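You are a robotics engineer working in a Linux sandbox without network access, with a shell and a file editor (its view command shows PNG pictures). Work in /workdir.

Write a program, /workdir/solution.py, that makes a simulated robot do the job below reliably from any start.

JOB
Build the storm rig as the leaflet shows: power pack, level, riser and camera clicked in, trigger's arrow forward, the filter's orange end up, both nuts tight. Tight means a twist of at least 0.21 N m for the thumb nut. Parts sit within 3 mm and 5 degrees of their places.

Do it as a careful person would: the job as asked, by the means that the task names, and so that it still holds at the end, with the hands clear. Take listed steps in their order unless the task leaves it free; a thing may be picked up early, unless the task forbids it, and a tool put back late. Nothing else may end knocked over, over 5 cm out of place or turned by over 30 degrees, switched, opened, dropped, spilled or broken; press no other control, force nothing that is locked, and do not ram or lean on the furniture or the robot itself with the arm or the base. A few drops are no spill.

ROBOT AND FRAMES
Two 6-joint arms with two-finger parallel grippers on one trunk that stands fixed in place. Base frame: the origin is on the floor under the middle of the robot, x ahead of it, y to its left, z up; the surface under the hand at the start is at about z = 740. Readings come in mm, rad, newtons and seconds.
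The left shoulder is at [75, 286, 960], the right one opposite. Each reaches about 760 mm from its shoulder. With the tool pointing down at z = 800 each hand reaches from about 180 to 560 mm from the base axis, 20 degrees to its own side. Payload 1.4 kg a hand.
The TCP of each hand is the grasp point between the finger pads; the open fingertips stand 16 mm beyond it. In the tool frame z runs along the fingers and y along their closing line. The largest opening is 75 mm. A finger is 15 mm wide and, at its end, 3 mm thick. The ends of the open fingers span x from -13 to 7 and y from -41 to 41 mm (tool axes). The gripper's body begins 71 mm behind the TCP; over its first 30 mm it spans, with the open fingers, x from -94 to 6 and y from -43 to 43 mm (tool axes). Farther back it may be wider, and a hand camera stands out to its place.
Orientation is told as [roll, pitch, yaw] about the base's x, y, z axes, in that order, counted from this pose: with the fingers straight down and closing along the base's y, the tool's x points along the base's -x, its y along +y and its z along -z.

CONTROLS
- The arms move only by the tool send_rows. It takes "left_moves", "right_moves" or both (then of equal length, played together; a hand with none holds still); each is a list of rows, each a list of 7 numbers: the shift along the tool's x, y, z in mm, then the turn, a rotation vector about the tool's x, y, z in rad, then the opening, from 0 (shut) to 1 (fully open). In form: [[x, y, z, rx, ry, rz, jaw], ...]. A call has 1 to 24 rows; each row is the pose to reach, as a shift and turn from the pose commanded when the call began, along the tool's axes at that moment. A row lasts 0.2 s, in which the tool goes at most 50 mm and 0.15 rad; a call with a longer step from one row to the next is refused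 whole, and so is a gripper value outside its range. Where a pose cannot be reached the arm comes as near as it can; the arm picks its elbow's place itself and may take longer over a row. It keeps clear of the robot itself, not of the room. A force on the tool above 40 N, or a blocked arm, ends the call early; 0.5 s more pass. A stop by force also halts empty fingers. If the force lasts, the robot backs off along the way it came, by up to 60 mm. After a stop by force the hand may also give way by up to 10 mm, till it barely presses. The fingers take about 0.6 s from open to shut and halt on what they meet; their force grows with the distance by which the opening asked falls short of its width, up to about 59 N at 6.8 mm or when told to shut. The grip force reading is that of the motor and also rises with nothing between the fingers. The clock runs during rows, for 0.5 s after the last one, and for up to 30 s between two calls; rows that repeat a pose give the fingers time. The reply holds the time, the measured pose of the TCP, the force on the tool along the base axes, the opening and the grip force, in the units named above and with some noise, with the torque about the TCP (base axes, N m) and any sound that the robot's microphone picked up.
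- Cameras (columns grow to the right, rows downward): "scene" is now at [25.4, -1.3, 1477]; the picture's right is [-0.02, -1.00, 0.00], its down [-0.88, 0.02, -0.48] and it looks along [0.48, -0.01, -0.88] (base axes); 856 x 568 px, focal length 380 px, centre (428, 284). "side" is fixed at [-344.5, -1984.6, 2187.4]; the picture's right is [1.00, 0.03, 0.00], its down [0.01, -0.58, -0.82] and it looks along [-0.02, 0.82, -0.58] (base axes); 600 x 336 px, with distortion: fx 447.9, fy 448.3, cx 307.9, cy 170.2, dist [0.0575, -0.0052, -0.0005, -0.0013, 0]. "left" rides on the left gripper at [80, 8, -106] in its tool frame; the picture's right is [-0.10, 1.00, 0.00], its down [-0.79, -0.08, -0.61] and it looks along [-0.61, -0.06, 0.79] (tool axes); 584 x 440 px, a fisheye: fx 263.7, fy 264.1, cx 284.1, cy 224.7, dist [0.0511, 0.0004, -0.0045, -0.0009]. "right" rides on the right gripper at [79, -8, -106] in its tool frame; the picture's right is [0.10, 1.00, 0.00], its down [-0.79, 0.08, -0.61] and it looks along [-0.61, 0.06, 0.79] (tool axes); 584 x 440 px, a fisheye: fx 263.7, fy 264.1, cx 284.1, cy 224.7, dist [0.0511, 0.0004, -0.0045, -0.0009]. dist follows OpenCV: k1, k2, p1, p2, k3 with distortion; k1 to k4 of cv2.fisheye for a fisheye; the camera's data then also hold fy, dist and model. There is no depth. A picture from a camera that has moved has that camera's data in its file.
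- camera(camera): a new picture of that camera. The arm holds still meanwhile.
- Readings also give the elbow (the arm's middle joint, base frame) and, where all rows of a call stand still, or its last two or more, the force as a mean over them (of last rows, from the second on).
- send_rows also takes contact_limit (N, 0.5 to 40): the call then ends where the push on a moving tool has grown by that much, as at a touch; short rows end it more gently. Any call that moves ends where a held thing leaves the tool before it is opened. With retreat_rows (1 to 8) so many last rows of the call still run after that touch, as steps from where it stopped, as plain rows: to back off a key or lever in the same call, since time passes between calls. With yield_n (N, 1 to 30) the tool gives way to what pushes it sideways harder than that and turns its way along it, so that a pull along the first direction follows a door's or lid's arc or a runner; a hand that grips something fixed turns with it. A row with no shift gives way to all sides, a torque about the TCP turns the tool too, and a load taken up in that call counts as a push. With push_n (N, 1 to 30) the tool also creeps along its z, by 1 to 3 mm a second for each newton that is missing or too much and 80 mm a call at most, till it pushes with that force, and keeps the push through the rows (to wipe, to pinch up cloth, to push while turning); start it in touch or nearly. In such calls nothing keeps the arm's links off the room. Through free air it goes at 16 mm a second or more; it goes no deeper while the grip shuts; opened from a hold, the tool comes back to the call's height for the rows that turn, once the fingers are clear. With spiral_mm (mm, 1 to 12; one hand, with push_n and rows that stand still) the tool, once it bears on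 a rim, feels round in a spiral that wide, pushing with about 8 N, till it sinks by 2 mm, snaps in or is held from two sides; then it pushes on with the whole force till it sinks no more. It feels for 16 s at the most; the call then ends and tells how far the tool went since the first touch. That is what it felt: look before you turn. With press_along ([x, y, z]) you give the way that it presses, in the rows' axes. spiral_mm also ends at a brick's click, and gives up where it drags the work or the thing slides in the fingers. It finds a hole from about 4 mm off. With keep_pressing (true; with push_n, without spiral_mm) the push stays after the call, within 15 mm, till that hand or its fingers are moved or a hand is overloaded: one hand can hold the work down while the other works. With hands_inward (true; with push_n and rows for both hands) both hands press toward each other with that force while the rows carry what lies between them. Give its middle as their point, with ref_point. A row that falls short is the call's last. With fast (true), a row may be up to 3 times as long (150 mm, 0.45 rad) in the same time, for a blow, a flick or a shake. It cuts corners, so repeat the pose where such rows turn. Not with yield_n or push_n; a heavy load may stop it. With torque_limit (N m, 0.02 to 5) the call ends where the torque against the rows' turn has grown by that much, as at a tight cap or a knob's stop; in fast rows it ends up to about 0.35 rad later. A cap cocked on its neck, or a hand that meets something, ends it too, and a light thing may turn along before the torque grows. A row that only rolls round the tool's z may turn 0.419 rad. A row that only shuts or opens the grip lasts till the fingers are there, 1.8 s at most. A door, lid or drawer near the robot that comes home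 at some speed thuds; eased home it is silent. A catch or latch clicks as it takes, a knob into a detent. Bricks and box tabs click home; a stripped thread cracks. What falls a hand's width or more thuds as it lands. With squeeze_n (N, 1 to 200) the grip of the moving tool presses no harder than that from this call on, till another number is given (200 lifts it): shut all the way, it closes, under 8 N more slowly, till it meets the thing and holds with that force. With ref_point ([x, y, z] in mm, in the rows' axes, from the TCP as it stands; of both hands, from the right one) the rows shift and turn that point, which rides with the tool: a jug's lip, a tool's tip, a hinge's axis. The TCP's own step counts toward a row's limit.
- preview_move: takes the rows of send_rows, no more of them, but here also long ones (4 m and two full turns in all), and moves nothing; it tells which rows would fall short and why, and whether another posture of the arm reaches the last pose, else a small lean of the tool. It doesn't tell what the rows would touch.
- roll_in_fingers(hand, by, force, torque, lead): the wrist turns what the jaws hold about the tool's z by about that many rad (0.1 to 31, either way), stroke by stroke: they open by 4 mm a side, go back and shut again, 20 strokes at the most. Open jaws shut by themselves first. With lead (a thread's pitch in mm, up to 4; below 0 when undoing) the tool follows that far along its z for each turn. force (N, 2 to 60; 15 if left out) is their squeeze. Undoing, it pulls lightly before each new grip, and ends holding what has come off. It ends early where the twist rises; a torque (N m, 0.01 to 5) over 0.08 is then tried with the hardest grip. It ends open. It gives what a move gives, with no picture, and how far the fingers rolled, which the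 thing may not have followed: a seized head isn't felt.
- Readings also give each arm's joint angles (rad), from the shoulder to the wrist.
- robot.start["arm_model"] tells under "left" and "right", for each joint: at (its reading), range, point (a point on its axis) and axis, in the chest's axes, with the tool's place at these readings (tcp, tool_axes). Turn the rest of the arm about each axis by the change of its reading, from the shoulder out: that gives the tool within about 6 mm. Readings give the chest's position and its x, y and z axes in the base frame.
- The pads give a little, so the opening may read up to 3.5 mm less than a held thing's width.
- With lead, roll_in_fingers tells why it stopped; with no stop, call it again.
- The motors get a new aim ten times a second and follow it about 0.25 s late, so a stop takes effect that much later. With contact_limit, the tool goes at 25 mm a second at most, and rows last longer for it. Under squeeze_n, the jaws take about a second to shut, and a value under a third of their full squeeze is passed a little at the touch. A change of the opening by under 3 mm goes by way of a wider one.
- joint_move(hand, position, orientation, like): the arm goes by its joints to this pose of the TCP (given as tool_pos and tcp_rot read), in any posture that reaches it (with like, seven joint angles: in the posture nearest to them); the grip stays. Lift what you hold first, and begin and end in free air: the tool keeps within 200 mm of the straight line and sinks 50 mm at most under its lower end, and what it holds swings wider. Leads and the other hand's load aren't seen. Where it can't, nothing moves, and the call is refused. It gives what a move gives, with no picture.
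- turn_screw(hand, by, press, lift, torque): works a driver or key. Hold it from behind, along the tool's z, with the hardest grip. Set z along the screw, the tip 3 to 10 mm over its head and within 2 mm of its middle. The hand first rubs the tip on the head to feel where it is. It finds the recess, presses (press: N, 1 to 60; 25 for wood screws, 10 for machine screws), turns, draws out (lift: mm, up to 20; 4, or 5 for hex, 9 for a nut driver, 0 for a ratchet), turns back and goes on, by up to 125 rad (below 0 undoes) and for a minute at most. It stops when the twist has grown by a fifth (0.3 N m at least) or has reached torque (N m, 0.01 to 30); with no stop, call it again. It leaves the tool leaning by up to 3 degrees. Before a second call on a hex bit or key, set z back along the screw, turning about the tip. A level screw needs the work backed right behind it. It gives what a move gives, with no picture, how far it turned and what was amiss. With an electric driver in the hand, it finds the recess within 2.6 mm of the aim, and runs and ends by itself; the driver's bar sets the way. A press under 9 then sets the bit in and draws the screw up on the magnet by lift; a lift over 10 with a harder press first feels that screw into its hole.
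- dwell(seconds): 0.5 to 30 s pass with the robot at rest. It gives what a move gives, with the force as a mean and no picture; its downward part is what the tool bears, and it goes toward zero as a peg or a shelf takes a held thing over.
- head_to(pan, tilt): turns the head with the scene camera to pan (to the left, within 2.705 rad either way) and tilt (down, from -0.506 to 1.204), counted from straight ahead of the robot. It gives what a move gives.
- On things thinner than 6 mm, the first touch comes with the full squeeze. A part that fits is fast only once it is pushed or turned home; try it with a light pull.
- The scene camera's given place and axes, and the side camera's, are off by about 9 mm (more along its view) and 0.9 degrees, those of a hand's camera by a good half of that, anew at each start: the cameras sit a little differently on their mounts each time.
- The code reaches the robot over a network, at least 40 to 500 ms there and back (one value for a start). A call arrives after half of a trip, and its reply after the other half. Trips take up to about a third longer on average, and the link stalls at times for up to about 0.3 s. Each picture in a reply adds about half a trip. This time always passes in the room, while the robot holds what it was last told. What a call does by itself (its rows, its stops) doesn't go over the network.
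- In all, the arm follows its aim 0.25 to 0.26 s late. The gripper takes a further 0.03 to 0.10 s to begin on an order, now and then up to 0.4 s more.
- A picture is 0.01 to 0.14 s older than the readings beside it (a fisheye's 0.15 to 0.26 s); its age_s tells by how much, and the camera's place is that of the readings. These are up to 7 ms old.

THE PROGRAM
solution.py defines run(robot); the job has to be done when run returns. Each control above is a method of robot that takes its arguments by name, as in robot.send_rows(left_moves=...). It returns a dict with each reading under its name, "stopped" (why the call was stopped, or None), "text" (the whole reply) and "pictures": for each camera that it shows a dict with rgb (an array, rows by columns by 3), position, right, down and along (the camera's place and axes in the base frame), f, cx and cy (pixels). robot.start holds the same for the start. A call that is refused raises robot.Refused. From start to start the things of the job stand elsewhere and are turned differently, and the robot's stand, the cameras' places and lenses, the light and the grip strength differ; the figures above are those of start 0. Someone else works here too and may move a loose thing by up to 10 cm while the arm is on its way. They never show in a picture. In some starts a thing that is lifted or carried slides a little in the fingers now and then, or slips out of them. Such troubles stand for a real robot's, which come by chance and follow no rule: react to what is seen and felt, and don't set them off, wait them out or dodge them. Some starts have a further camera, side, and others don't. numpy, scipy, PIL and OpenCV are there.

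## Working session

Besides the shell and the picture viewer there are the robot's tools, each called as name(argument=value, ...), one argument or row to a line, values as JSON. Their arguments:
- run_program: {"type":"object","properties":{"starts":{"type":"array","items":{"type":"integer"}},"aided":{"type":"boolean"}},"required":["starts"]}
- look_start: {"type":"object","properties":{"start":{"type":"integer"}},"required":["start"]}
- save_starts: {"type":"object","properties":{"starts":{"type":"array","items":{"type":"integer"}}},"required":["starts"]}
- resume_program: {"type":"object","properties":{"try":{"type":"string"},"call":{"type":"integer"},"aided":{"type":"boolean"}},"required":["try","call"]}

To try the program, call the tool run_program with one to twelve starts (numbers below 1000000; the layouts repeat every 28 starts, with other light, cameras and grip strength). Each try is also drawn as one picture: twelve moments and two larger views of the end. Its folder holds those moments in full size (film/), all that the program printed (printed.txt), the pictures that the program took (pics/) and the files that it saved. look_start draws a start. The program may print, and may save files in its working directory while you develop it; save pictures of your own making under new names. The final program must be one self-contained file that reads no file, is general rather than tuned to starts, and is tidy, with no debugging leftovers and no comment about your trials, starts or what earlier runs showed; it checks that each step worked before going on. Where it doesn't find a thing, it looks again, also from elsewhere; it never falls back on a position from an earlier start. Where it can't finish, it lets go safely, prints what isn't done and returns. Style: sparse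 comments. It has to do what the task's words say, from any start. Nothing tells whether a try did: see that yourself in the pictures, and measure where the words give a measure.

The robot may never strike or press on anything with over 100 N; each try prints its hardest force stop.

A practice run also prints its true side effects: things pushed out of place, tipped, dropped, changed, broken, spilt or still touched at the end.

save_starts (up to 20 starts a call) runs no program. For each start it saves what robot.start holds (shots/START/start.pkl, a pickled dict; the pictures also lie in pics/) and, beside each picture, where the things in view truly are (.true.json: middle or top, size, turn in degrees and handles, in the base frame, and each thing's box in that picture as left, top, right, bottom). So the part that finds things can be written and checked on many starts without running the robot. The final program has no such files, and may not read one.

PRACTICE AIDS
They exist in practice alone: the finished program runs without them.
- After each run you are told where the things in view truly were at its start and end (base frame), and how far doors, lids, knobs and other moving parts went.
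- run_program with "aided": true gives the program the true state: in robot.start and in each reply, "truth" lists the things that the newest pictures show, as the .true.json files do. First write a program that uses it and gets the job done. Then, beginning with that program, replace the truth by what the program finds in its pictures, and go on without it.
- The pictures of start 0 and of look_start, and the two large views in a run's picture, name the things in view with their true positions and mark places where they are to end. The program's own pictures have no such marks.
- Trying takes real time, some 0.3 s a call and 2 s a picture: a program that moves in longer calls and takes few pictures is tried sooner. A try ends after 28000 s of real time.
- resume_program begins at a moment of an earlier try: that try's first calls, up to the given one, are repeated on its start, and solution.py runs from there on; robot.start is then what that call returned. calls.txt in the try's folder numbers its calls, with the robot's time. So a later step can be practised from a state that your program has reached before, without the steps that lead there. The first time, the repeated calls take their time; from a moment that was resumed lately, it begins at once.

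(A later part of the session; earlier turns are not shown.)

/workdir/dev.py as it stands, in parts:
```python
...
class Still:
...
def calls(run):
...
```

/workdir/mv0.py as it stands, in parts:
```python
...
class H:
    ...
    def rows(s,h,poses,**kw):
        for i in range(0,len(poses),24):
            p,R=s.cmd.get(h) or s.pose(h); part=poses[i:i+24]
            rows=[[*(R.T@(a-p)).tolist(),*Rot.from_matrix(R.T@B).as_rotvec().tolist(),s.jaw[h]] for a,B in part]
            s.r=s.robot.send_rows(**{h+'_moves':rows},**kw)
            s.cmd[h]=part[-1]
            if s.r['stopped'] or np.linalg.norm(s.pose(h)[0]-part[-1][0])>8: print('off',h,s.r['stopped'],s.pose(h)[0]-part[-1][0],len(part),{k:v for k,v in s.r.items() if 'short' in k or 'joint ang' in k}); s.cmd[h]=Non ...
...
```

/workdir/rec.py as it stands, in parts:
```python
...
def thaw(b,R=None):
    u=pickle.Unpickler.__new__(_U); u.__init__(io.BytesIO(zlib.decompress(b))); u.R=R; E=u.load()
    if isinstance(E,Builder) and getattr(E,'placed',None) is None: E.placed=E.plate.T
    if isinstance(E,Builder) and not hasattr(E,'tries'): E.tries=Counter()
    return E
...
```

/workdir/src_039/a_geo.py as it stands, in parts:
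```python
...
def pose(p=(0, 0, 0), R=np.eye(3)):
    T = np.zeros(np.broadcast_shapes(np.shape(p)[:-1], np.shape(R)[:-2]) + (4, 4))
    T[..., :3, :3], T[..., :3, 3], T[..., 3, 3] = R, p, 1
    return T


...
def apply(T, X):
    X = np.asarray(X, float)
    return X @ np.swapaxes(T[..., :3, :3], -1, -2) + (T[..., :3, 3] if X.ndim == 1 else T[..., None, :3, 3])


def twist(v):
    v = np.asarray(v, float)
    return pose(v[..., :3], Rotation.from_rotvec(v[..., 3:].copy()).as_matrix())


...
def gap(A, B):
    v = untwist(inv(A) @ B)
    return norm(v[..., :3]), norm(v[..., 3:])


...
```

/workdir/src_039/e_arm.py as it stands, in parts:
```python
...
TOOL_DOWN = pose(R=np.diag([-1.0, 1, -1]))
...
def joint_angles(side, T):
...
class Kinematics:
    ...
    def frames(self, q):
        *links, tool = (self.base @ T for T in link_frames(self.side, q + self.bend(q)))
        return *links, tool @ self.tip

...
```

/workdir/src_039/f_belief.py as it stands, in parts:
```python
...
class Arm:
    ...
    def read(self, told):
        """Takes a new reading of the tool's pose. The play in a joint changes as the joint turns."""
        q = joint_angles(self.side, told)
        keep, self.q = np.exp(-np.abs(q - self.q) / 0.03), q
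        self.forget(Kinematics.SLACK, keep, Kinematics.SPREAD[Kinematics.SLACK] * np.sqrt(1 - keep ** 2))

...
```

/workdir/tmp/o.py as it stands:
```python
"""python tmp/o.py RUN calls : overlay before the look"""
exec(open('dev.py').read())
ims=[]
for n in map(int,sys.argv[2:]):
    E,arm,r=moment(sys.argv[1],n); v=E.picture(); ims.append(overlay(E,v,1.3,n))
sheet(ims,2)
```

```bash
cd /workdir; python tmp/sd.py '039_*' 1 | cut -c1-620; python show.py 039_start171 2 170 300 | cut -c1-190 | head -120
```

```text
== 039_start168 aside-nut levelr0[1] aside-camer packr30[9] >0 packr0[0] weighl38[3] weighl44[5] riserr20[8] >0 riserr10[1] camerr0[0] 289!silver camera does not stand as expected. camerr12[2] triggr12[1] >0 triggr20[0] holder0[2] darkr10[2] gradr20[1] postl30[1] postl20[0] roofl20[0] 519witness(0,0,-0,-0,0,-0) nutl0[2] >0 nutr0[2] nutl0[1] 845!The storm rig is built.
== 039_start171 aside-roof aside-nut 79!left arm fell short of its way. aside-nut 86!left arm fell short of its way. aside-nut levelr0[1] packr20[9] >0 packr10[0] weighl0[1] drag-weigh 233!left arm fell short of its way. drag-weigh 240!left arm was stopped on its way. drag-weigh 250!left hand met something on its way. drag-weigh 266!left hand met something on its way. drag-weigh 288!left arm fell short of its way. 292!there is no way to bring a round weight to its p 295!Stopped: too many setbacks. 295!Not done: round weight, camera riser, silver cam
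== 039_start172 aside-nut levelr0[1] packr30[1] weighl30[2] weighl38[2] riserr12[3] camerr0[1] triggr10[1] holder10[1] darkr10[2] gradr20[1] postl30[1] postl20[0] roofl20[1] 437witness(0,-0,0,-0,0,0) nutl0[5] >0 nutr0[2] 483!right arm fell short of its way. nutr0[5] 499!right arm fell short of its way. nutl0[5] >0 nutr0[1] nutr30[9] >0 nutl0[2] 836!The storm rig is built.
== 039_start173 aside-nut levelr0[1] packr0[0] weighr38[2] weighl30[2] >0 weighr0[1] riserr0[1] camerr0[0] triggr0[4] 241!right hand met something on its way. triggr10[2] >0 triggr10[0] holder0[1] darkr10[2] gradr20[1] postr44[2] 405!right arm fell short of its way. 411witness(0,0,-0,-1,0,-2) 428!right arm fell short of its way. postr44[2] postl30[1] roofr20[0] 514witness(2,0,-0,0,0,-0) nutr0[1] nutr30[7] >0 nutr0[1] 814!The storm rig is built.
== 039_start174 aside-nut levelr0[1] packr44[2] 114slid(-1,0,0,0,0,0) weighl38[2] drag-weigh weighl44[3] riserr10[1] camerr0[1] >0 camerr10[1] triggr12[1] holder20[2] >0 holder20[2] darkr20[2] gradr20[1] postl20[0] postl30[0] roofl20[1] 479witness(2,-0,-2,-0,0,-0) nutr0[1] >0 nutl0[1] 806!The storm rig is built.
== 039_start175 aside-nutX levelr0[1] aside-nut packr44[2] >0 packr10[0] weighl0[1] weighr44[3] riserr0[1] camerr12[2] triggr30[1] holder0[1] darkr20[2] gradr30[2] postl60[7] 366!left arm fell short of its way. 369slid(1,0,0,0,-0,0) 372witness(-0,0,-2,-2,-0,-1) postl38[1] roofl38[1] 428witness(1,0,-2,-1,1,-1) nutr0[1] nutr30[8] >0 nutr0[2] 847!The storm rig is built.
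== 039_start176 aside-nut levelr12[1] packr40[13] >0 packr20[1] weighl0[1] weighr20[2] riserr10[1] >0 riserr10[1] camerr0[1] >0 camerr0[1] triggr10[0] holder0[3] darkr10[2] gradr10[1] postl30[1] postl10[0] roofl20[0] 447witness(1,0,-1,-0,0,-0) nutl0[1] >0 nutr0[1] nutl0[3] 793!The storm rig is built.
== 039_start179 aside-nut levelr50[4] >0 101slid(-1,0,0,0,0,0) levelr0[1] packr30[1] weighl0[1] weighl38[2] riserr12[2] camerr0[0] triggr20[2] holder0[2] 295!filter holder slipped out of fingers. holder14[10] 312!filter holder does not stand as expected. holder22[11] 332PASSl darkr10[2] gradr20[1] postl30[1] postl20[0] roofl20[0] 495witness(1,0,1,-0,0,-0) nutr0[1] nutl0[1] 805!The storm rig is built.
== 039_start180 aside-nut 114!no bubble level is in sight. levelr0[1] packr38[10] >0 packr0[1] weighl30[2] riserr0[1] camerr0[1] triggr44[2] >0 triggr10[0] holder10[1] darkr10[2] gradr20[1] postl30[1] postl20[0] 474witness(-2,0,-1,-0,0,-0) roofl20[0] 501witness(1,0,-0,-0,-0,-0) nutr0[1] nutr0[2] 791!The storm rig is built.
== 039_start181 aside-roof aside-nut levelr0[1] packr29[11] >0 packl20[1] weighl0[1] weighr38[2] riserr0[1] camerr10[1] triggr10[0] holder10[1] darkr10[2] gradr20[1] postl30[0] postl20[0] 406witness(1,-0,3,0,-0,-0) roofl20[0] 437witness(2,0,-3,0,-0,-0) nutr0[1] nutr0[4] >0 nutl0[1] 753!The storm rig is built.
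== 039_start182 aside-nut levelr0[1] packr38[2] >0 packr0[0] weighl44[3] 149!round weight slipped out of fingers. drag-weigh weighl38[4] drag-weigh weighl44[4] riserr0[1] camerr10[1] triggr0[0] >0 triggr20[0] holder10[1] >0 holder10[1] darkr10[2] gradr20[1] postl30[1] postl30[0] roofl30[0] 520witness(1,0,-2,-0,-0,-0) nutr0[1] nutl0[1] 834!The storm rig is built.
== 039_start183 aside-nut aside-level levelr0[1] packl50[2] >0 packr0[0] weighl20[2] 173!round weight slipped out of fingers. weighr38[2] weighl11[3] >0 weighr0[1] riserr10[1] camerr12[1] triggr10[0] holder20[2] >0 holder10[1] darkr10[1] gradr10[1] postl38[1] postl30[0] roofl30[0] 496witness(1,0,-1,0,0,-1) nutr0[2] nutl0[1] >0 nutr0[1] 916!The storm rig is built.
== 039_start171
172 look plat0.83/2 roof0.54/2 stan0.80/3 weig0.96/2 weig0.96/4 post0.79/1
172 held pack0.67/3
173 r 4 {'contact_limit': 16} [441.7 -28.7 806.2] F [0. -0. -2.] w 38.5 
174 r 3 {'contact_limit': 16} [443.7 -27.2 807.8] F [-5. -3. -2.] w 38.5 
175 look plat0.80/2 roof0.52/1 stan0.81/1 weig0.96/1 weig0.97/1 post0.82/1
175 held pack0.70/1
176 r 3 {'contact_limit': 16} [441. -29.3 801.9] F [3. 2. -2.] w 38.5 
177 r 3 {'contact_limit': 16} [444.1 -26.5 806.4] F [-3. -2. -2.] w 38.5 
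178 r 3 {'contact_limit': 16} [441.2 -29.4 802.6] F [1. 1. -2.] w 38.5 
179 look plat0.80/3 roof0.53/1 stan0.77/1 weig0.96/1 weig0.97/1 post0.81/0
179 held pack0.54/0
179 aimed [0.2 -2.8 13.8]
181 r 8 {'contact_limit': 6} [443. -28.5 793. ] F [-1. -0. -3.] w 38.5 stopped in row 6 (right hand): touch
181 lowered [-0.3 -0.2 4.4]
182 r 8 {'push_n': 12} [442.8 -28.6 785.7] F [5. 3. 11.] w 38.5 heard: snap
183 look plat0.84/8 roof0.47/0 stan0.81/3 weig0.94/2 weig0.93/0 post0.87/0
183 held pack0.78/1
183 seen [-1.2 -0.3 -1.1]
186 look plat0.80/3 roof0.62/3 stan0.77/1 weig0.97/1 weig0.96/2 post0.86/0 pack0.78/4
186 left [-0.5 0. -1. ] snap True
186 step 2 round weight left 0.0 1.3 False
191 look plat0.84/29 roof0.78/10 stan0.63/9 weig0.94/7
193 look plat0.78/9 roof0.79/4 weig0.92/7
194 l 7 {'contact_limit': 14} [527.4 10.4 771.6] F [-2. 1. 1.] w 67.7 
195 l 3 {'contact_limit': 14} [525.3 10.1 770. ] F [5. -2. 1.] w 67.7 
196 l 3 {'contact_limit': 14} [525.5 11.2 770.9] F [-1. 2. -0.] w 67.7 
201 look plat0.70/7 roof0.98/3 stan0.62/2 weig0.94/1 post0.93/1
201 held weig0.55/3
202 l 4 {'contact_limit': 16} [408.7 35.4 807.9] F [-1. 1. -1.] w 49.2 
203 l 3 {'contact_limit': 16} [409.3 35.8 803.3] F [-3. 1. -2.] w 49.2 
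204 look plat0.68/12 roof0.98/0 stan0.66/3 weig0.94/1 post0.91/1
204 held weig0.57/0
205 l 3 {'contact_limit': 16} [408.5 39.1 799.6] F [-2. 1. -2.] w 49.2 
206 l 3 {'contact_limit': 16} [409.7 36.8 801.2] F [-2. 3. -1.] w 49.2 
207 l 3 {'contact_limit': 16} [407.6 39.4 798.3] F [3. -1. -3.] w 49.2 
208 look plat0.68/3 roof0.98/1 stan0.63/2 weig0.93/0 post0.91/0
208 held weig0.61/0
208 aimed [-1.9 -1. 25.8]
212 l 12 {'contact_limit': 6} [409. 37.6 775. ] F [-1. -0. -1.] w 49.2 
212 lowered [0.2 0.3 2.3]
213 look plat0.64/2 roof1.00/2 stan0.60/1 weig0.93/3 post0.91/0
213 held weig0.59/1
213 seen [0.2 0.6 3. ]
216 look plat0.70/7 roof0.99/1 stan0.63/3 weig0.94/1 post0.88/0 post0.90/0 weig0.78/1
216 left [-0.1 0.1 -0.1] None True
216 drag round weight [-71.7 -35.4 0. ] 1.4
219 look ?stan0.24/7 weig0.84/65
223 look ?stan0.23/9 weig0.81/29
227 l 7 {'contact_limit': 4} [715.7 109.9 797.1] F [-6. 3. 1.] w 0.0 stopped in row 4 (left hand): touch
228 l 6 {'push_n': 8} [721. 108.5 793.1] F [-6. 2. 6.] w 0.0 
229 l 6 {'push_n': 8} [712.3 96.5 790.7] F [-4. 1. 8.] w 0.0 
230 l 7 {'push_n': 8} [686.6 89.3 781.9] F [3. 1. 8.] w 0.0 
231 l 7 {'push_n': 8} [669.4 84.8 783.4] F [7. 2. 10.] w 0.0 
232 l 8 {'push_n': 8} [643.9 70.4 780.8] F [7. 2. 9.] w 0.0 
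233 trace 
233 PRINT Setback: the left arm fell short of its way.
238 survey plat0.89/1 roof0.98/4 leaf0.90/12 rise0.85/1 nut0.92/6 nut0.83/1 trig0.85/3 came0.84/2 !weig0.06/10 FOUND weig 79mm 4deg hold0.90/2
238 drag round weight [-71.7 -35.4 0. ] 2.1
240 l 22  [702.1 114.9 796.3] F [0. 0. -2.] w 14.1 stopped in row 21 (left hand): the force on the tool passed its limit at 40 N (the readings are from after the stop)
240 trace 
240 PRINT Setback: the left arm was stopped on its way.
245 survey plat0.88/1 roof0.98/4 leaf0.90/12 rise0.84/1 nut0.91/7 nut0.84/1 trig0.86/4 came0.84/2 weig0.94/0 hold0.92/2
245 drag round weight [-71.7 -35.4 0. ] 1.3
248 look ?stan0.36/35 weig0.92/48
250 l 3  [720.2 113. 795.4] F [5. -3. -2.] w 0.0 stopped in row 3 (left hand): the force on the tool passed its limit at 40 N (the readings are from after the stop)
250 trace 
250 PRINT Setback: the left hand met something on its way.
254 survey plat0.89/2 roof0.98/6 leaf0.89/15 rise0.84/1 nut0.92/3 nut0.82/0 trig0.85/4 came0.82/2 hold0.90/1
258 look ?stan0.36/35 post0.61/18 post0.65/13
258 guesses [713.6 122.6 747. ] [(0.9, [717.0, 120.0, 742.0], 0), (0.9, [717.0, 121.0, 743.0], 0), (0.31, [713.0, 126.0, 747.0], 95)]
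260 look weig0.92/2
262 look stan0.89/3 weig0.46/11 post0.87/1
262 decide round weight [(0.34, 0), (0.76, 1), (0.76, 1), (0.84, 0), (-0.09, 95), (0.09, 90), (0.76, 1), (0.8, 0), (0.75, 1), (-0.08, 88), (0.06, 90), (0.76, 1), (0.76, 1), (0.82, 0), (-0.09
262 drag round weight [-39.2 -69.7 0. ] 2.5
265 look weig0.84/12
266 l 6  [716.7 116. 793.3] F [-7. 4. -0.] w 0.0 stopped in row 4 (left hand): the force on the tool passed its limit at 40 N (the readings are from after the stop)
266 trace 
266 PRINT Setback: the left hand met something on its way.
270 survey plat0.87/2 roof0.98/5 leaf0.89/15 rise0.84/1 nut0.91/3 nut0.83/0 trig0.85/4 came0.82/2 weig0.95/42 hold0.90/1
270 drag round weight [-87.1 -82.5 0. ] 2.3
273 look weig0.83/14
277 look weig0.84/12
281 l 8 {'contact_limit': 4} [718.2 111.8 795.1] F [3. -1. 0.] w 0.0 stopped in row 2 (left hand): touch
282 l 6 {'push_n': 8} [723.8 110.6 791.4] F [1. -0. 4.] w 0.0 
283 l 7 {'push_n': 8} [712.3 102.7 793.4] F [0. 6. 10.] w 0.0 
284 l 10 {'push_n': 8} [688.2 72.5 787.5] F [2. 4. 8.] w 0.0 
285 l 7 {'push_n': 8} [673. 61.7 789.5] F [6. 3. 9.] w 0.0 
286 l 8 {'push_n': 8} [649.7 38.8 785.9] F [6. 2. 7.] w 0.0 
287 l 7 {'push_n': 8} [634.3 26.9 786.9] F [6. 3. 10.] w 0.0 
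288 trace 
288 PRINT Setback: the left arm fell short of its way.
292 survey plat0.87/2 roof0.98/6 leaf0.89/15 rise0.85/1 nut0.91/3 nut0.83/0 trig0.85/4 came0.81/2 !weig0.00/0 FOUND weig 114mm 39deg hold0.90/1
292 trace 
292 PRINT Setback: there is no way to bring a round weight to its place.
293 survey plat0.88/2 roof0.98/6 leaf0.89/14 rise0.85/1 nut0.92/3 nut0.84/0 trig0.85/4 came0.83/2 weig0.95/0 hold0.91/1
293 trace 
293 PRINT Setback: there is no way to bring a round weight to its place.
294 survey plat0.87/2 roof0.98/6 leaf0.89/15 rise0.84/1 nut0.92/3 nut0.83/0 trig0.85/4 came0.83/2 weig0.95/0 hold0.91/1
294 trace 
294 PRINT Setback: there is no way to bring a round weight to its place.
295 survey plat0.88/2 roof0.98/5 leaf0.89/15 rise0.85/1 nut0.92/3 nut0.84/0 trig0.85/4 came0.83/2 weig0.95/0 hold0.91/1
295 trace 
295 PRINT Setback: there is no way to bring a round weight to its place.
295 PRINT Stopped: too many setbacks.
295 PRINT Not done: round weight, camera riser, silver camera, lightning trigger, filter holder, square dark filter, tall graduated filter, roof post, roof post, rain roof, thumb nut, thumb 
```

```bash
cd /workdir && cat > tmp/short.py <<'EOF'
exec(open('dev.py').read())
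for d in sorted(sum((glob.glob(f'runs/{p}_start*') for p in sys.argv[1:]),[])):
    L=calls(d[5:]); prev=None; last=None
    for name,kw,r,t in L:
        if name=='send_rows' and 'refused' not in r: prev,last=last,(kw,r)
        if name=='note' and r[0]=='PRINT' and 'fell short' in r[1]:
            kw,r=last; a='left' if 'left_moves' in kw else 'right'; rows=np.array(kw[a+'_moves'])
            def T(r): return pose(r[a+'_tool_pos'],Rotation.from_euler('xyz',r[a+'_tcp_rot']).as_matrix())@TOOL_DOWN
            want=T(prev[1])@twist(rows[-1,:6]); s=1 if a=='right' else -1
            print(d[5:],r['no'],len(rows),'miss',(T(r)-want)[:3,3].round(0),np.degrees(gap(T(r),want)[1]).round(0),'q0',joint_angles(s,T(prev[1])),'q',joint_angles(s,T(r)),'want',joint_angles(s,want),'F',r[a+'_wrist_force'])
            print('     ',[x for x in r['text'].split('\n') if not any(k in x for k in ('_pos','_rot','force:','torque','width','joint','elbow','clock','chest','head'))][:4])
EOF
python tmp/short.py 039 037 036 | cut -c1-420
```

```text
036_start126 212 5 miss [-11.  -5. -28.] 7.0 q0 [ 0.52  1.33  0.97  0.18  2.24 -1.61] q [ 0.52  1.3   0.96  0.3   2.18 -1.62] want [ 0.52  1.26  0.99  0.22  2.24 -1.62] F [-0.1, 1.2, -1.0]
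      []
036_start132 84 12 miss [-2. -0. 48.] 0.0 q0 [ 1.19  0.74  1.5   0.86  1.53 -1.67] q [ 1.19  0.74  1.5   0.86  1.53 -1.67] want [ 1.18  0.83  1.55  0.72  1.53 -1.67] F [-0.8, -2.9, 0.5]
      ["right hand out of reach, approached as far as the arm can: row 1 (row 1: the arm would meet the robot's body; short by 5.0 mm and 0.0 rad)"]
036_start132 100 10 miss [-3. -3. 47.] 0.0 q0 [ 1.19  0.73  1.51  0.86  1.53 -1.67] q [ 1.19  0.73  1.51  0.86  1.53 -1.67] want [ 1.18  0.83  1.55  0.72  1.53 -1.67] F [-1.0, -2.3, 0.2]
      ["right hand out of reach, approached as far as the arm can: row 1 (row 1: the arm would meet the robot's body; short by 6.0 mm and 0.0 rad)"]
037_start166 221 5 miss [-14.  -4. -21.] 5.0 q0 [0.38 1.23 0.95 0.19 2.13 0.76] q [0.39 1.21 0.93 0.31 2.09 0.76] want [0.38 1.18 0.95 0.24 2.13 0.76] F [4.9, 0.6, 1.8]
      []
039_start171 79 16 miss [-20.  16.  -5.] 4.0 q0 [ 0.67  0.67  0.9   1.37  1.53 -1.4 ] q [ 1.24  0.86  1.23  0.97  1.51 -1.73] want [ 1.22  0.89  1.16  0.94  1.53 -1.75] F [1.9, -3.4, -0.5]
      []
039_start171 86 15 miss [-21.  18.  -3.] 4.0 q0 [ 0.68  0.67  0.9   1.36  1.53 -1.4 ] q [ 1.24  0.85  1.24  0.97  1.5  -1.73] want [ 1.22  0.89  1.16  0.94  1.53 -1.75] F [0.1, -3.5, 0.1]
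      []
039_start171 233 5 miss [-14.  -2. -28.] 6.0 q0 [ 0.56  1.19  1.18  0.06  2.07 -1.79] q [ 0.57  1.16  1.18  0.19  2.03 -1.79] want [ 0.56  1.13  1.19  0.11  2.07 -1.79] F [0.1, -0.4, -1.0]
      []
039_start171 288 5 miss [-12. -10. -30.] 7.0 q0 [ 0.65  1.26  1.07  0.03  2.18 -1.63] q [ 0.66  1.22  1.08  0.14  2.11 -1.63] want [ 0.65  1.2   1.09  0.08  2.18 -1.63] F [3.0, -1.2, -1.5]
      ['stops so far: 3, the hardest at 40 N']
039_start172 483 10 miss [-2. -2. 48.] 1.0 q0 [ 1.27  1.21  0.59  1.27  1.58 -0.07] q [ 1.27  1.21  0.59  1.27  1.58 -0.07] want [ 1.27  1.25  0.69  1.13  1.59 -0.06] F [-0.1, 1.0, 0.5]
      ["right hand out of reach, approached as far as the arm can: row 1 (row 1: the arm would meet the robot's body; short by 6.0 mm and 0.0 rad)"]
039_start172 499 9 miss [-0. -3. 39.] 1.0 q0 [ 1.27  1.23  0.57  1.28  1.59 -0.06] q [ 1.27  1.23  0.57  1.28  1.59 -0.06] want [ 1.27  1.25  0.69  1.12  1.59 -0.06] F [1.6, 2.6, 0.5]
      ["right hand out of reach, approached as far as the arm can: row 1 (row 1: the arm would meet the robot's body; short by 5.0 mm and 0.0 rad)"]
039_start173 405 8 miss [-17.  -0. -24.] 7.0 q0 [ 0.08 -0.12  2.76 -0.5   1.7   0.06] q [ 0.07 -0.25  2.66 -0.15  1.69  0.08] want [ 0.08 -0.28  2.67 -0.24  1.7   0.06] F [2.3, -0.2, -5.3]
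      []
039_start173 428 6 miss [21.  1. 32.] 9.0 q0 [ 0.1  -0.34  2.71 -0.13  1.76  0.13] q [ 0.1  -0.35  2.54 -0.05  1.78  0.14] want [ 0.1  -0.31  2.53  0.07  1.78  0.17] F [-2.4, 0.5, -1.7]
      []
039_start175 366 8 miss [ -4.   9. -35.] 6.0 q0 [ 0.86  0.78  1.39 -0.08  1.2  -0.18] q [ 0.87  0.78  1.29  0.14  1.23 -0.2 ] want [ 0.86  0.73  1.3   0.06  1.2  -0.18] F [5.0, -8.9, -10.3]
      []
```

```bash
cd /workdir && python tmp/o.py 039_start171 219 223 248 277
```

```text
(no output)
```

View /workdir/tmp/m.png

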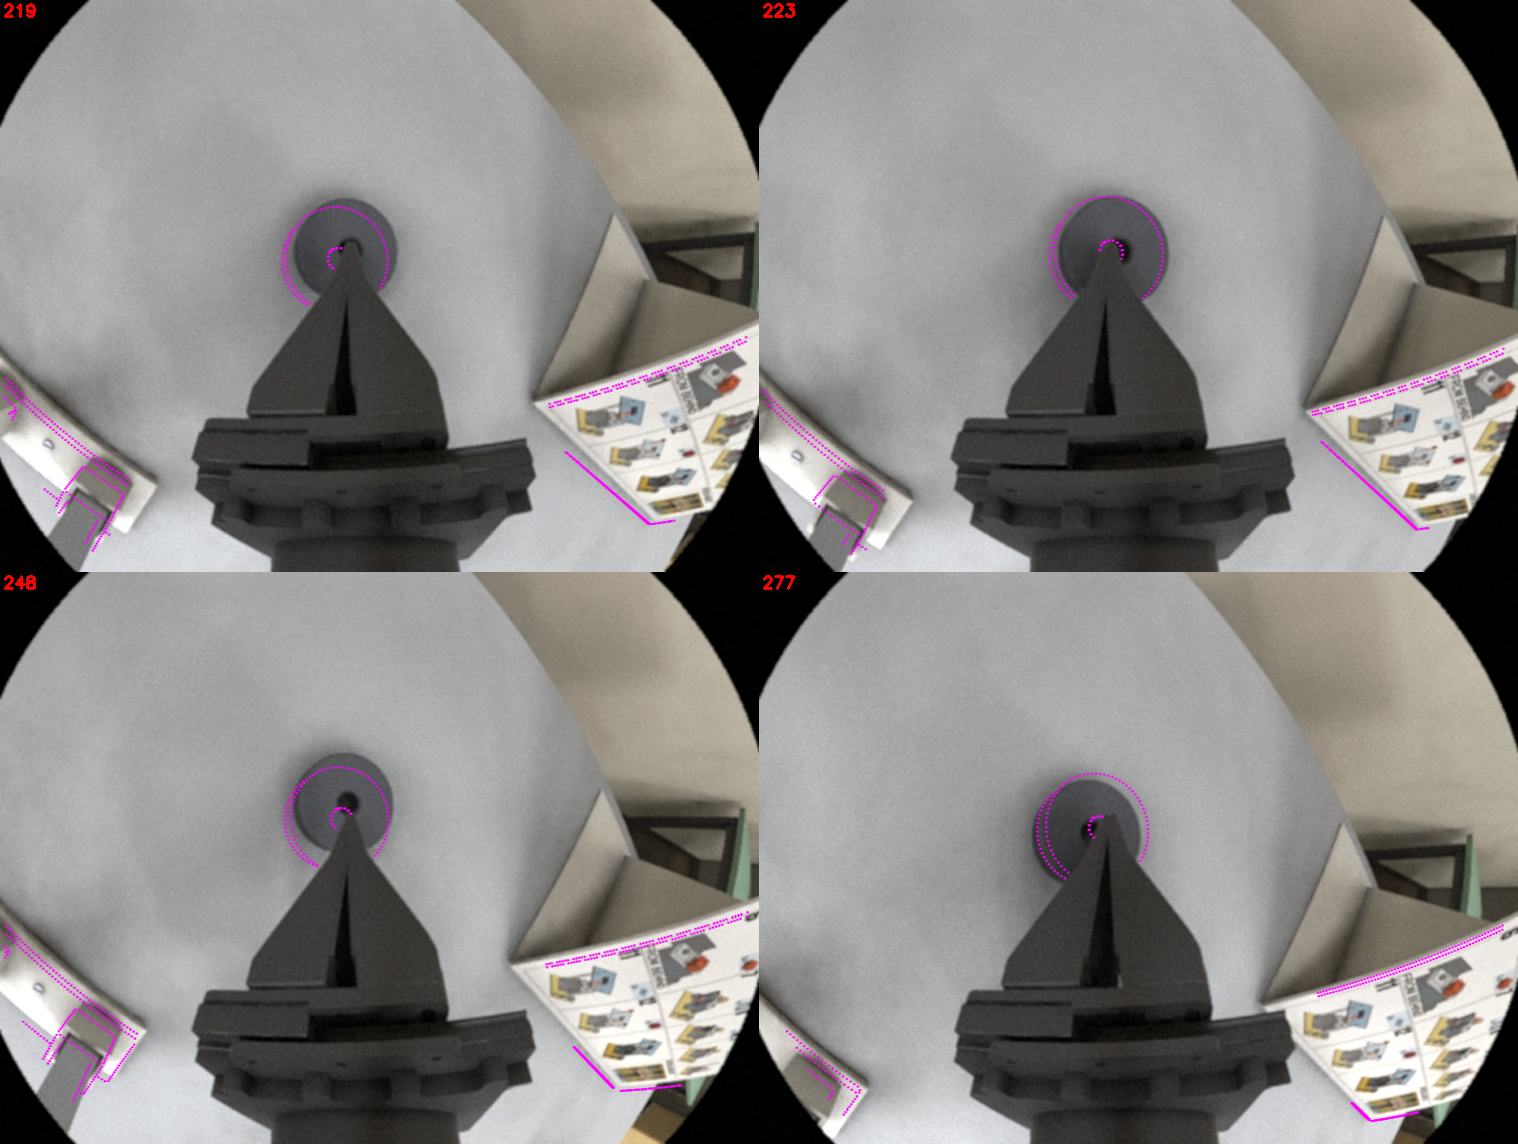

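```bash
cd /workdir && cat > tmp/seq.py <<'EOF'
"""python tmp/seq.py RUN from to : commanded vs reached, per call"""
exec(open('dev.py').read())
L=calls(sys.argv[1]); lo,hi=map(int,sys.argv[2:4]); prev=None; E=None; st=None
def T(r,a): return pose(r[a+'_tool_pos'],Rotation.from_euler('xyz',r[a+'_tcp_rot']).as_matrix())@TOOL_DOWN
for name,kw,r,t in L:
    if name=='note':
        if r[0]=='state': st=r[1]; E=None
        continue
    if name=='send_rows' and 'refused' not in r:
        if lo<=r['no']<=hi:
            E=E or thaw(st,Still(None))
            a='left' if 'left_moves' in kw else 'right'; rows=np.array(kw[a+'_moves']); s=1 if a=='right' else -1
            want=T(prev,a)@twist(rows[-1,:6]); arm=E.arms[a=='right']; q=joint_angles(s,T(r,a)); tip=apply(arm.kin.frames(q)[3],[0,0,16])
            print(r['no'],a[0],len(rows),{k:v for k,v in kw.items() if 'moves' not in k and k!='press_along'},'step',(want-T(prev,a))[:3,3].round(0),'miss',(T(r,a)-want)[:3,3].round(0),'dq',(q-joint_angles(s,want)).round(2),'q',q,'tip',tip.round(0),'F',r[a+'_wrist_force'],(r['stopped'] or '')[-30:])
        prev=r
    elif name=='camera' and lo<=r['no']<=hi: print(r['no'],kw)
EOF
python tmp/seq.py 039_start171 216 288 | sed 's/  */ /g' | cut -c1-230
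```

```text
216 {'camera': 'left'}
217 l 13 {} step [208. 42. 80.] miss [-2. 1. 2.] dq [ 0. -0.03 0.04 -0.02 -0. 0.01] q [ 0.51 0.99 0.78 0.85 1.82 -1.23] tip [610. 97. 880.] F [-6.0, 3.2, -1.1] 
218 l 13 {} step [ 93. 32. -93.] miss [ 1. 0. -5.] dq [-0. 0.02 -0.02 0.01 -0.01 -0.01] q [ 0.44 1.3 0.81 0.28 1.99 -1.91] tip [713. 125. 776.] F [7.2, -3.3, -2.0] 
219 {'camera': 'left'}
220 l 4 {} step [ 5. -1. -7.] miss [0. 0. 4.] dq [-0. -0.01 0.01 -0.01 -0. -0.01] q [ 0.44 1.33 0.79 0.25 2. -1.92] tip [719. 124. 773.] F [-2.0, 0.6, 0.7] 
221 l 3 {} step [-1. -0. -5.] miss [ 2. -0. 4.] dq [ 0. -0. -0.01 0. 0. -0. ] q [ 0.44 1.34 0.77 0.26 2. -1.91] tip [719. 123. 772.] F [-6.3, 2.9, 1.5] 
222 l 3 {} step [-2. 1. -4.] miss [-2. 1. -5.] dq [ 0. 0. 0.01 0. 0. -0. ] q [ 0.44 1.34 0.79 0.26 2. -1.91] tip [715. 125. 763.] F [4.2, -2.4, -0.4] 
223 {'camera': 'left'}
224 l 3 {} step [ 4. -3. -1.] miss [ 2. -0. 6.] dq [ 0. -0. -0.01 0.01 0. 0. ] q [ 0.44 1.36 0.74 0.27 2. -1.91] tip [718. 122. 766.] F [-6.1, 2.6, 1.4] 
225 l 4 {} step [-2. 0. -6.] miss [-0. 1. -1.] dq [ 0. 0. 0.01 -0.02 0.01 0. ] q [ 0.44 1.37 0.76 0.24 2. -1.91] tip [716. 123. 759.] F [6.1, -3.0, -0.1] 
226 l 3 {} step [-0. -0. 1.] miss [ 1. -0. 3.] dq [-0. -0.01 -0. 0.01 -0.01 0. ] q [ 0.44 1.36 0.75 0.27 1.99 -1.91] tip [716. 122. 763.] F [-6.2, 3.1, 1.5] 
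227 l 7 {'contact_limit': 4} step [ -0. -0. -12.] miss [-0. 0. 9.] dq [ 0. -0.02 0.01 0.01 0.01 0. ] q [ 0.44 1.37 0.74 0.26 1.99 -1.9 ] tip [716. 122. 760.] F [-6.1, 3.1, 0.8] , as far along as the tool got
228 l 6 {'push_n': 8} step [0. 0. 0.] miss [ 5. -1. -4.] dq [ 0. 0.04 -0.05 -0.02 0.01 -0. ] q [ 0.44 1.41 0.7 0.24 2. -1.9 ] tip [722. 121. 756.] F [-5.8, 2.2, 6.3] 
229 l 6 {'push_n': 8} step [-18. -9. -1.] miss [10. -3. -2.] dq [ 0. 0.05 -0.05 -0.07 0.02 -0.01] q [ 0.47 1.38 0.82 0.1 2.04 -1.89] tip [715. 109. 754.] F [-4.3, 1.3, 8.2] 
230 l 7 {'push_n': 8} step [-28. -7. -2.] miss [ 3. -0. -7.] dq [-0. 0.02 -0.01 -0.02 -0.01 0.01] q [ 0.49 1.29 0.98 0.09 2.03 -1.84] tip [688. 102. 746.] F [3.0, 1.3, 8.4] 
231 l 7 {'push_n': 8} step [-21. -9. -1.] miss [4. 5. 3.] dq [-0.01 0.01 -0. -0.02 0.02 0.01] q [ 0.52 1.24 1.09 0.04 2.07 -1.82] tip [672. 99. 749.] F [7.4, 2.3, 9.6] 
232 l 8 {'push_n': 8} step [-22. -14. -1.] miss [-3. -0. -2.] dq [ 0. -0. 0. 0.02 -0. -0. ] q [ 0.56 1.19 1.18 0.06 2.07 -1.79] tip [646. 85. 747.] F [7.2, 1.5, 9.0] 
233 l 5 {} step [ 0. 0. 25.] miss [-14. -2. -28.] dq [ 0.01 0.03 -0.01 0.09 -0.05 0. ] q [ 0.57 1.16 1.18 0.19 2.03 -1.79] tip [630. 85. 745.] F [0.1, -0.4, -1.0] 
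234 l 5 {} step [-18. -6. 23.] miss [-1. -1. -1.] dq [-0. -0. -0. 0.02 -0.01 -0.01] q [ 0.6 1.05 1.27 0.23 2.03 -1.77] tip [611. 78. 768.] F [3.6, -1.8, -1.5] 
235 l 16 {} step [ 8. 153. 495.] miss [-0. 1. -2.] dq [-0. -0.01 0.02 -0.01 -0. 0. ] q [ 0.39 0.5 0.81 0.33 2.22 -1.41] tip [ 634. 220. 1259.] F [-1.3, 0.8, -2.2] 
236 l 16 {} step [-324. 419. -198.] miss [ 1. -0. -0.] dq [ 0. 0. -0. 0. 0. 0.01] q [-0.81 0.11 1.4 0.95 1.82 -0.5 ] tip [ 281. 624. 1059.] F [1.9, 2.2, 1.6] 
237 l 15 {} step [-219. -100. -89.] miss [-2. -1. -1.] dq [-0.01 -0.01 0.01 -0. -0. -0.01] q [-1.51 -0.11 1.81 1.3 1.57 -0.01] tip [ 74. 499. 983.] F [0.9, 0.9, 0.8] 
238 {'camera': 'scene'}
239 l 22 {} step [526. -45. 158.] miss [ 1. 2. -0.] dq [-0.01 0. -0.01 -0. -0.01 0. ] q [-0.13 0.56 0.89 0.67 2.07 -1.37] tip [ 600. 497. 1127.] F [-4.1, 0.3, -1.0] 
240 l 22 {} step [ 111. -383. -348.] miss [-10. 7. -20.] dq [-0. -0.01 0.08 -0.01 0.01 -0. ] q [ 0.45 1.41 0.61 0.47 2.04 -1.8 ] tip [700. 130. 763.] F [0.1, 0.5, -1.9] d pose is now the measured one
241 l 1 {} step [0. 0. 0.] miss [ 1. -1. 1.] dq [ 0. -0. 0.01 -0.01 0. -0. ] q [ 0.45 1.4 0.61 0.46 2.04 -1.8 ] tip [700. 129. 764.] F [-11.9, 6.1, -0.4] 
242 l 5 {} step [-18. -8. 22.] miss [ 3. -0. 4.] dq [-0. -0.01 -0. -0. -0.01 -0.01] q [ 0.48 1.26 0.81 0.42 2.05 -1.78] tip [685. 121. 791.] F [6.9, -2.6, -1.1] 
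243 l 20 {} step [-269. 496. 175.] miss [-4. -3. -4.] dq [-0. -0.03 0.06 -0.04 -0.01 0. ] q [-0.55 0.5 1.21 1.03 1.79 -0.85] tip [395. 591. 967.] F [1.3, 1.2, -0.1] 
244 l 20 {} step [-337. -65. 12.] miss [-1. -2. 1.] dq [-0. -0. 0. 0.01 -0. -0. ] q [-1.5 -0.1 1.8 1.31 1.57 -0. ] tip [ 74. 499. 985.] F [0.2, 2.0, 0.9] 
245 {'camera': 'scene'}
246 l 20 {} step [457. 21. -36.] miss [1. 2. 2.] dq [-0. 0. -0.01 0. -0. 0.01] q [-0.36 0.7 1.02 0.92 1.78 -1.08] tip [516. 551. 942.] F [0.2, 0.2, 0.2] 
247 l 19 {} step [ 179. -446. -154.] miss [-4. -0. -3.] dq [ 0. -0.02 0.04 -0.01 -0. -0. ] q [ 0.43 1.3 0.76 0.36 1.93 -1.82] tip [706. 122. 778.] F [-0.8, -0.9, -0.1] 
248 {'camera': 'left'}
249 l 5 {} step [ 13. 3. -11.] miss [-0. 0. 1.] dq [ 0. -0.02 0.04 -0.04 0. -0. ] q [ 0.42 1.39 0.64 0.37 1.93 -1.83] tip [719. 125. 767.] F [-7.2, 2.8, 0.7] 
250 l 3 {} step [ 0. -1. -0.] miss [ -1. 2. -10.] dq [ 0. 0.01 0.02 -0.03 0.02 -0.01] q [ 0.42 1.42 0.61 0.38 1.95 -1.84] tip [718. 126. 758.] F [5.0, -3.4, -1.9] d pose is now the measured one
251 l 5 {} step [-19. -5. 22.] miss [-0. 1. 1.] dq [-0. -0.01 0. 0.01 -0.02 -0. ] q [ 0.44 1.24 0.86 0.32 1.94 -1.82] tip [698. 122. 782.] F [6.4, -2.4, -2.4] 
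252 l 20 {} step [-279. 495. 181.] miss [-5. -2. -3.] dq [-0. -0.03 0.06 -0.04 -0.01 0.01] q [-0.57 0.47 1.24 1. 1.74 -0.87] tip [398. 592. 968.] F [2.7, 1.8, 0.6] 
253 l 19 {} step [-339. -67. 9.] miss [-2. 1. -2.] dq [-0. 0.01 -0. -0. 0. -0.01] q [-1.5 -0.09 1.8 1.3 1.57 -0.01] tip [ 74. 502. 983.] F [0.6, 2.3, 1.3] 
254 {'camera': 'scene'}
255 {'camera': 'scene'}
256 l 14 {} step [434. -41. -2.] miss [-2. 5. 1.] dq [-0.01 -0. -0. -0. 0. 0.01] q [-0.48 0.59 1. 1.07 1.3 -0.4 ] tip [491. 485. 972.] F [-4.4, -2.8, -1.4] 
257 l 14 {} step [ 169. -257. -139.] miss [-0. -2. -0.] dq [ 0. 0. -0.01 0. -0. -0.01] q [ 0.04 1.1 0.72 0.69 1.21 -0.53] tip [661. 237. 830.] F [-2.9, 0.4, -0.7] 
258 {'camera': 'left'}
259 l 19 {} step [ -1. -173. -29.] miss [ 1. -2. 3.] dq [ 0. 0.01 -0.02 0.01 0.01 0.01] q [0.39 1.2 0.69 0.46 1.74 0.3 ] tip [667. 78. 800.] F [-6.6, 2.6, 0.7] 
260 {'camera': 'left'}
261 l 8 {} step [-6. 35. 5.] miss [-1. 1. -2.] dq [-0. 0. -0.01 0.01 -0.01 -0.01] q [0.37 1.08 0.92 0.36 1.88 0.45] tip [658. 115. 803.] F [3.8, -1.4, -0.7] 
262 {'camera': 'left'}
263 l 14 {} step [ 7. 58. 368.] miss [-2. 2. -2.] dq [-0. -0.02 0.03 -0.01 0. 0.01] q [ 0.39 0.75 0.56 0.51 1.97 -1.17] tip [ 682. 164. 1167.] F [5.4, -2.5, 3.5] 
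264 l 14 {} step [ 44. -43. -395.] miss [7. 1. 4.] dq [-0.01 0.03 -0.06 0.01 -0.01 -0. ] q [ 0.45 1.43 0.64 0.16 2.13 -1.58] tip [726. 130. 782.] F [-5.4, 2.7, 1.9] 
265 {'camera': 'left'}
266 l 6 {} step [ -3. -12. -15.] miss [-5. 10. -9.] dq [-0. -0.02 0.08 -0.05 0.03 -0.02] q [ 0.47 1.49 0.62 0.16 2.17 -1.59] tip [718. 129. 759.] F [-7.4, 4.2, -0.1] d pose is now the measured one
267 l 5 {} step [-23. -9. 17.] miss [ 1. -2. 2.] dq [-0. -0.01 -0.02 0.04 -0.02 -0. ] q [ 0.5 1.32 0.86 0.11 2.17 -1.56] tip [696. 118. 779.] F [6.6, -3.6, -1.9] 
268 l 19 {} step [-243. 492. 176.] miss [ -5. 1. -10.] dq [-0.01 -0.03 0.08 -0.06 -0.03 -0.01] q [-0.5 0.5 1.33 0.81 1.85 -0.8 ] tip [428. 591. 947.] F [1.0, 0.3, 1.3] 
269 l 19 {} step [-369. -64. 28.] miss [-0. -1. -2.] dq [-0. -0. 0.01 -0. -0. 0. ] q [-1.5 -0.1 1.81 1.3 1.57 0. ] tip [ 76. 500. 983.] F [1.1, 2.1, 0.7] 
270 {'camera': 'scene'}
271 l 20 {} step [448. 39. 4.] miss [-1. -2. 3.] dq [ 0. -0. -0.01 0.01 -0. 0.01] q [-0.38 0.67 0.94 0.98 1.83 -1.04] tip [504. 567. 980.] F [-5.1, -2.0, -1.2] 
272 l 20 {} step [ 200. -462. -193.] miss [ -2. 3. -11.] dq [-0. 0.01 0.02 -0.01 -0. -0. ] q [ 0.44 1.36 0.77 0.17 2.02 -1.83] tip [720. 124. 771.] F [7.3, -3.5, -2.6] 
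273 {'camera': 'left'}
274 l 3 {} step [-1. 1. -5.] miss [1. 1. 2.] dq [-0. -0.01 0.01 -0.02 -0. -0. ] q [ 0.44 1.35 0.82 0.11 2.02 -1.83] tip [720. 126. 767.] F [-1.4, -0.7, -0.5] 
275 l 3 {} step [-0. -1. -1.] miss [ 2. -2. 6.] dq [ 0. -0. -0. -0.01 0. -0. ] q [ 0.44 1.35 0.8 0.12 2.02 -1.83] tip [722. 123. 773.] F [-4.9, 2.0, 0.7] 
276 l 4 {} step [-2. 1. -6.] miss [ 0. -0. -1.] dq [ 0. 0. -0.01 0.01 -0. 0. ] q [ 0.44 1.36 0.79 0.14 2.02 -1.82] tip [720. 125. 767.] F [0.9, 0.2, 0.1] 
277 {'camera': 'left'}
278 l 4 {} step [ -2. -0. -10.] miss [-0. 0. -0.] dq [-0. 0. -0.01 0.01 0. 0. ] q [ 0.44 1.37 0.8 0.12 2.02 -1.82] tip [717. 123. 757.] F [-2.1, 0.7, 1.6] 
279 l 3 {} step [ 1. -1. 2.] miss [ 0. 2. -1.] dq [-0. 0. 0.01 -0.02 0.01 -0. ] q [ 0.44 1.37 0.81 0.1 2.03 -1.82] tip [719. 124. 758.] F [4.8, -2.6, -0.6] 
280 l 3 {} step [ 0. -2. 2.] miss [-0. 1. -1.] dq [-0. 0. 0. -0.01 0.01 -0. ] q [ 0.44 1.37 0.81 0.11 2.03 -1.82] tip [719. 123. 758.] F [-1.0, 0.6, -1.1] 
281 l 8 {'contact_limit': 4} step [ -0. -0. -12.] miss [-0. -0. 12.] dq [ 0. -0.03 0.01 0.02 0. 0. ] q [ 0.44 1.37 0.81 0.11 2.03 -1.82] tip [718. 123. 758.] F [3.0, -1.1, 0.2] , as far along as the tool got
282 l 6 {'push_n': 8} step [0. 0. 0.] miss [ 6. -1. -4.] dq [ 0. 0.05 -0.06 -0.01 0.01 0. ] q [ 0.44 1.42 0.75 0.09 2.04 -1.82] tip [725. 121. 754.] F [0.6, -0.2, 4.5] 
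283 l 7 {'push_n': 8} step [-18. -17. -1.] miss [6. 9. 3.] dq [-0.01 0.03 -0.03 -0.03 0.04 -0.02] q [ 0.47 1.4 0.82 0.02 2.11 -1.8 ] tip [715. 114. 758.] F [0.1, 5.5, 9.8] 
284 l 10 {'push_n': 8} step [-24. -27. -1.] miss [ 0. -3. -5.] dq [ 0. 0.01 -0. -0.02 -0.02 0.01] q [ 0.53 1.33 0.93 0.03 2.08 -1.74] tip [690. 85. 752.] F [2.3, 4.0, 7.8] 
285 l 7 {'push_n': 8} step [-18. -14. -1.] miss [3. 4. 3.] dq [-0. 0. -0. -0.02 0.02 0. ] q [ 0.56 1.31 0.98 0.01 2.14 -1.71] tip [676. 75. 756.] F [6.5, 3.1, 9.0] 
286 l 8 {'push_n': 8} step [-21. -21. -1.] miss [-2. -2. -2.] dq [ 0. -0. 0.01 0.01 -0.01 0.01] q [ 0.61 1.27 1.04 0.04 2.14 -1.66] tip [652. 53. 753.] F [6.1, 2.1, 7.3] 
287 l 7 {'push_n': 8} step [-16. -15. -1.] miss [0. 3. 2.] dq [-0. -0.01 0.01 -0.01 0.01 -0. ] q [ 0.65 1.26 1.07 0.03 2.18 -1.63] tip [638. 41. 755.] F [6.2, 3.2, 10.3] 
288 l 5 {} step [ 0. 0. 25.] miss [-12. -10. -30.] dq [ 0.01 0.03 -0.01 0.06 -0.08 0. ] q [ 0.66 1.22 1.08 0.14 2.11 -1.63] tip [624. 33. 750.] F [3.0, -1.2, -1.5] 
```

```bash
cd /workdir && sed -n 93,142p src/f_belief.py; sed -n 1,84p src/g_plan.py
```

```text
class Arm:
    def __init__(self, belief, name):
        self.belief, self.name, self.side = belief, name, 1 if name == 'right' else -1
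        self.kin = Kinematics(self.side, Kinematics.MEAN)
        self.slot = belief.add(self, Kinematics.SPREAD)
        self.q, self.opening, self.jaw = np.zeros(6), FULL_OPENING, FULL_OPENING
        self.held = self.grip = self.camera = None
        self.aim, self.failures, self.sure, self.borne = np.eye(4), 0, True, False
        self.nudge(0)
        self.grasp = Frame(belief, np.eye(4), np.zeros(6), self)

    def nudge(self, change):
        self.kin = Kinematics(self.side, self.kin.values + change)
        self.T, self.rates = self.kin.frames(self.q)[3], None

    def jacobian(self):
        if self.rates is None:
            others = Kinematics(self.side, self.kin.values + 1e-5 * np.eye(len(self.slot)))
            self.rates = untwist(others.frames(self.q)[3] @ inv(self.T)).T / 1e-5
        J = np.zeros((6, len(self.belief.P)))
        J[:, self.slot] = self.rates
        return J

    def forget(self, part, keep, spread):
        change = np.zeros(len(self.slot))
        change[part] = self.kin.values[part] * (keep - 1)
        self.belief.loosen(self.slot[part], spread, keep)
        self.nudge(change)

    def read(self, told):
        """Takes a new reading of the tool's pose. The play in a joint changes as the joint turns."""
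        q = joint_angles(self.side, told)
        keep, self.q = np.exp(-np.abs(q - self.q) / 0.03), q
        self.forget(Kinematics.SLACK, keep, Kinematics.SPREAD[Kinematics.SLACK] * np.sqrt(1 - keep ** 2))

    def bear(self, mass):
        self.forget(Kinematics.LOAD, 0.0, 0.015 * mass * (Kinematics.SPREAD[Kinematics.SAG] > 0))

    def regard_slid(self, distance):
        """Takes it that the held part hangs so much lower than was thought."""
        self.grasp.local = pose(-distance * EZ @ self.T[:3, :3]) @ self.grasp.local

    def holds(self):
        width = self.grip.width
        return max(width - (4.5 if self.grip.fine else 7), 0.35) < self.opening < width + (2.5 if self.grip.fine else 8)

    def told(self, q):
        return link_frames(self.side, q)[3]


# ---------------------------------------------------------------- planning

Way = namedtuple('Way', 'cost arm grip')
Meeting = namedtuple('Meeting', 'cost give take hold T')
Ghost = namedtuple('Ghost', 'shape number')
BACK_OFF, NUT_BACK_OFF, HOVER, CRUISE, HANDS_APART = 55.0, 28.0, 10.0, 18.0, 6.0
# What it costs to set a part down and take it anew, and to pass it from hand to hand.
STAGE, PASSING = 6.0, 9.0


def open_for(grip, play=9.0):
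    return min(FULL_OPENING, grip.width + 2 * play)


@lru_cache(None)
def usable_grips(kind):
    """The grips at which the hand touches the part with its pads alone."""
    def free(grip, opening, backs, least):
        balls = hand_balls(opening)
        X = apply(backed(grip.T, np.array(backs)), balls[:, :3])
        return (kind.shape.distance(X.reshape(-1, 3)).reshape(len(backs), -1) - balls[:, 3]).min() > least
    return [g for g in kind.grips if free(g, g.width + 1, [0], 0) and free(g, open_for(g), range(0, 60, 8), 1.5)]


def distances(layout, X, r, horizon=45.0):
    """From balls at X (..., 3) to the table and to a layout: {thing: (pose, doubt)}."""
    shape, r = X.shape[:-1], np.broadcast_to(r, X.shape[:-1]).ravel()
    X = X.reshape(-1, 3)
    d = np.full(len(X), horizon)
    for thing, (T, doubt) in layout.items():
        s = thing.shape
        local = (X - T[:3, 3]) @ T[:3, :3]
        outside = np.maximum(s.lo - local, local - s.hi)
        near = np.flatnonzero(np.maximum(np.maximum(outside[:, 0], outside[:, 1]), outside[:, 2]) - r - doubt < d)
        if len(near):
            d[near] = np.minimum(d[near], s.distance(local[near]) - r[near] - doubt)
    return d.reshape(shape)


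def arm_balls(arm, q, opening, load=()):
    """Places (n, m, 3) and radii of the balls that fill the hand, its load, the wrist and the forearm."""
    upper, fore, wrist, tool = arm.kin.frames(q)
    hand = np.vstack([hand_balls(opening), np.c_[np.reshape(load, (-1, 3)), np.zeros(len(load))]])
    groups = ((tool, hand), (wrist, WRIST_BALLS), (fore, FOREARM_BALLS))
    X = np.concatenate([apply(T, B[:, :3]) for T, B in groups], 1)
    return X, np.concatenate([B[:, 3] for _, B in groups]), len(hand), (upper[:, :3, 3], fore[:, :3, 3])


def body(arm, q, opening):
    """An arm as a layout."""
    links = UPPER_BALLS, FOREARM_BALLS, WRIST_BALLS, hand_balls(opening)
    return {Ghost(Balls(balls), 0): place for balls, place in zip(links, zip(arm.kin.frames(q), (20, 20, 15, 0)))}


def clearance(arm, q, opening, layout, load=()):
    """How far the arm stays from things and from the table, and whether it keeps off the robot."""
    X, r, hand, upper_arm = arm_balls(arm, q, opening, load)
    things, table = distances(layout, X, r).min(1), (X[..., 2] - r).min(1) - TABLE
    own = [SHELF.distance(X.reshape(-1, 3)).reshape(X.shape[:2]) - r - 9,
           segment_distance(X, (-60, 0, 800), (-60, 0, 1600)) - r - 60,
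           segment_distance(X[:, :hand], *upper_arm) - r[:hand] - 38]
    own += [segment_distance(X[:, :hand + 1], (60, y, 860), (60, y, 958)) - r[:hand + 1] - 72 for y in (-300, 300)]
    return things, table, np.min([d.min(1) for d in own], 0)


def grip_costs(arm, grip, kind, T, layout, offsets, play=9.0, margin=1.0, back=BACK_OFF):
    """For each twin of a part at T: the cost of holding it by `grip`, also when it is moved by `offsets`."""
    tools = kind.twins @ grip.T
    backs = backed(tools[:, None], back * np.array([0.35, 0.7, 1]))
    carried = pose(offsets) @ tools[:, None]
    q = arm.kin.joints(T @ np.concatenate([carried, pose(offsets[0]) @ backs], 1))
    room = joint_room(q).min(1)
    costs, fit = np.full(len(tools), np.inf), np.flatnonzero(room > 0.045 * margin)
    if len(fit):
        things, table, own = (d.reshape(len(fit), -1).min(1)
                              for d in clearance(arm, q[fit].reshape(-1, 6), open_for(grip, play), layout))
        cost = grip.cost + 2 * np.clip(1 - room[fit] / 0.35, 0, 1) ** 2 + 3 * np.clip(1 - things / 14, 0, 1) ** 2
        costs[fit] = np.where(np.min([things, table, own], 0) > 5 * margin - 3.5, cost, np.inf)
    return costs


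def lift_offsets(kind):
    return np.outer([0, 0.5, 1], (kind.lift + HOVER) * EZ)
```

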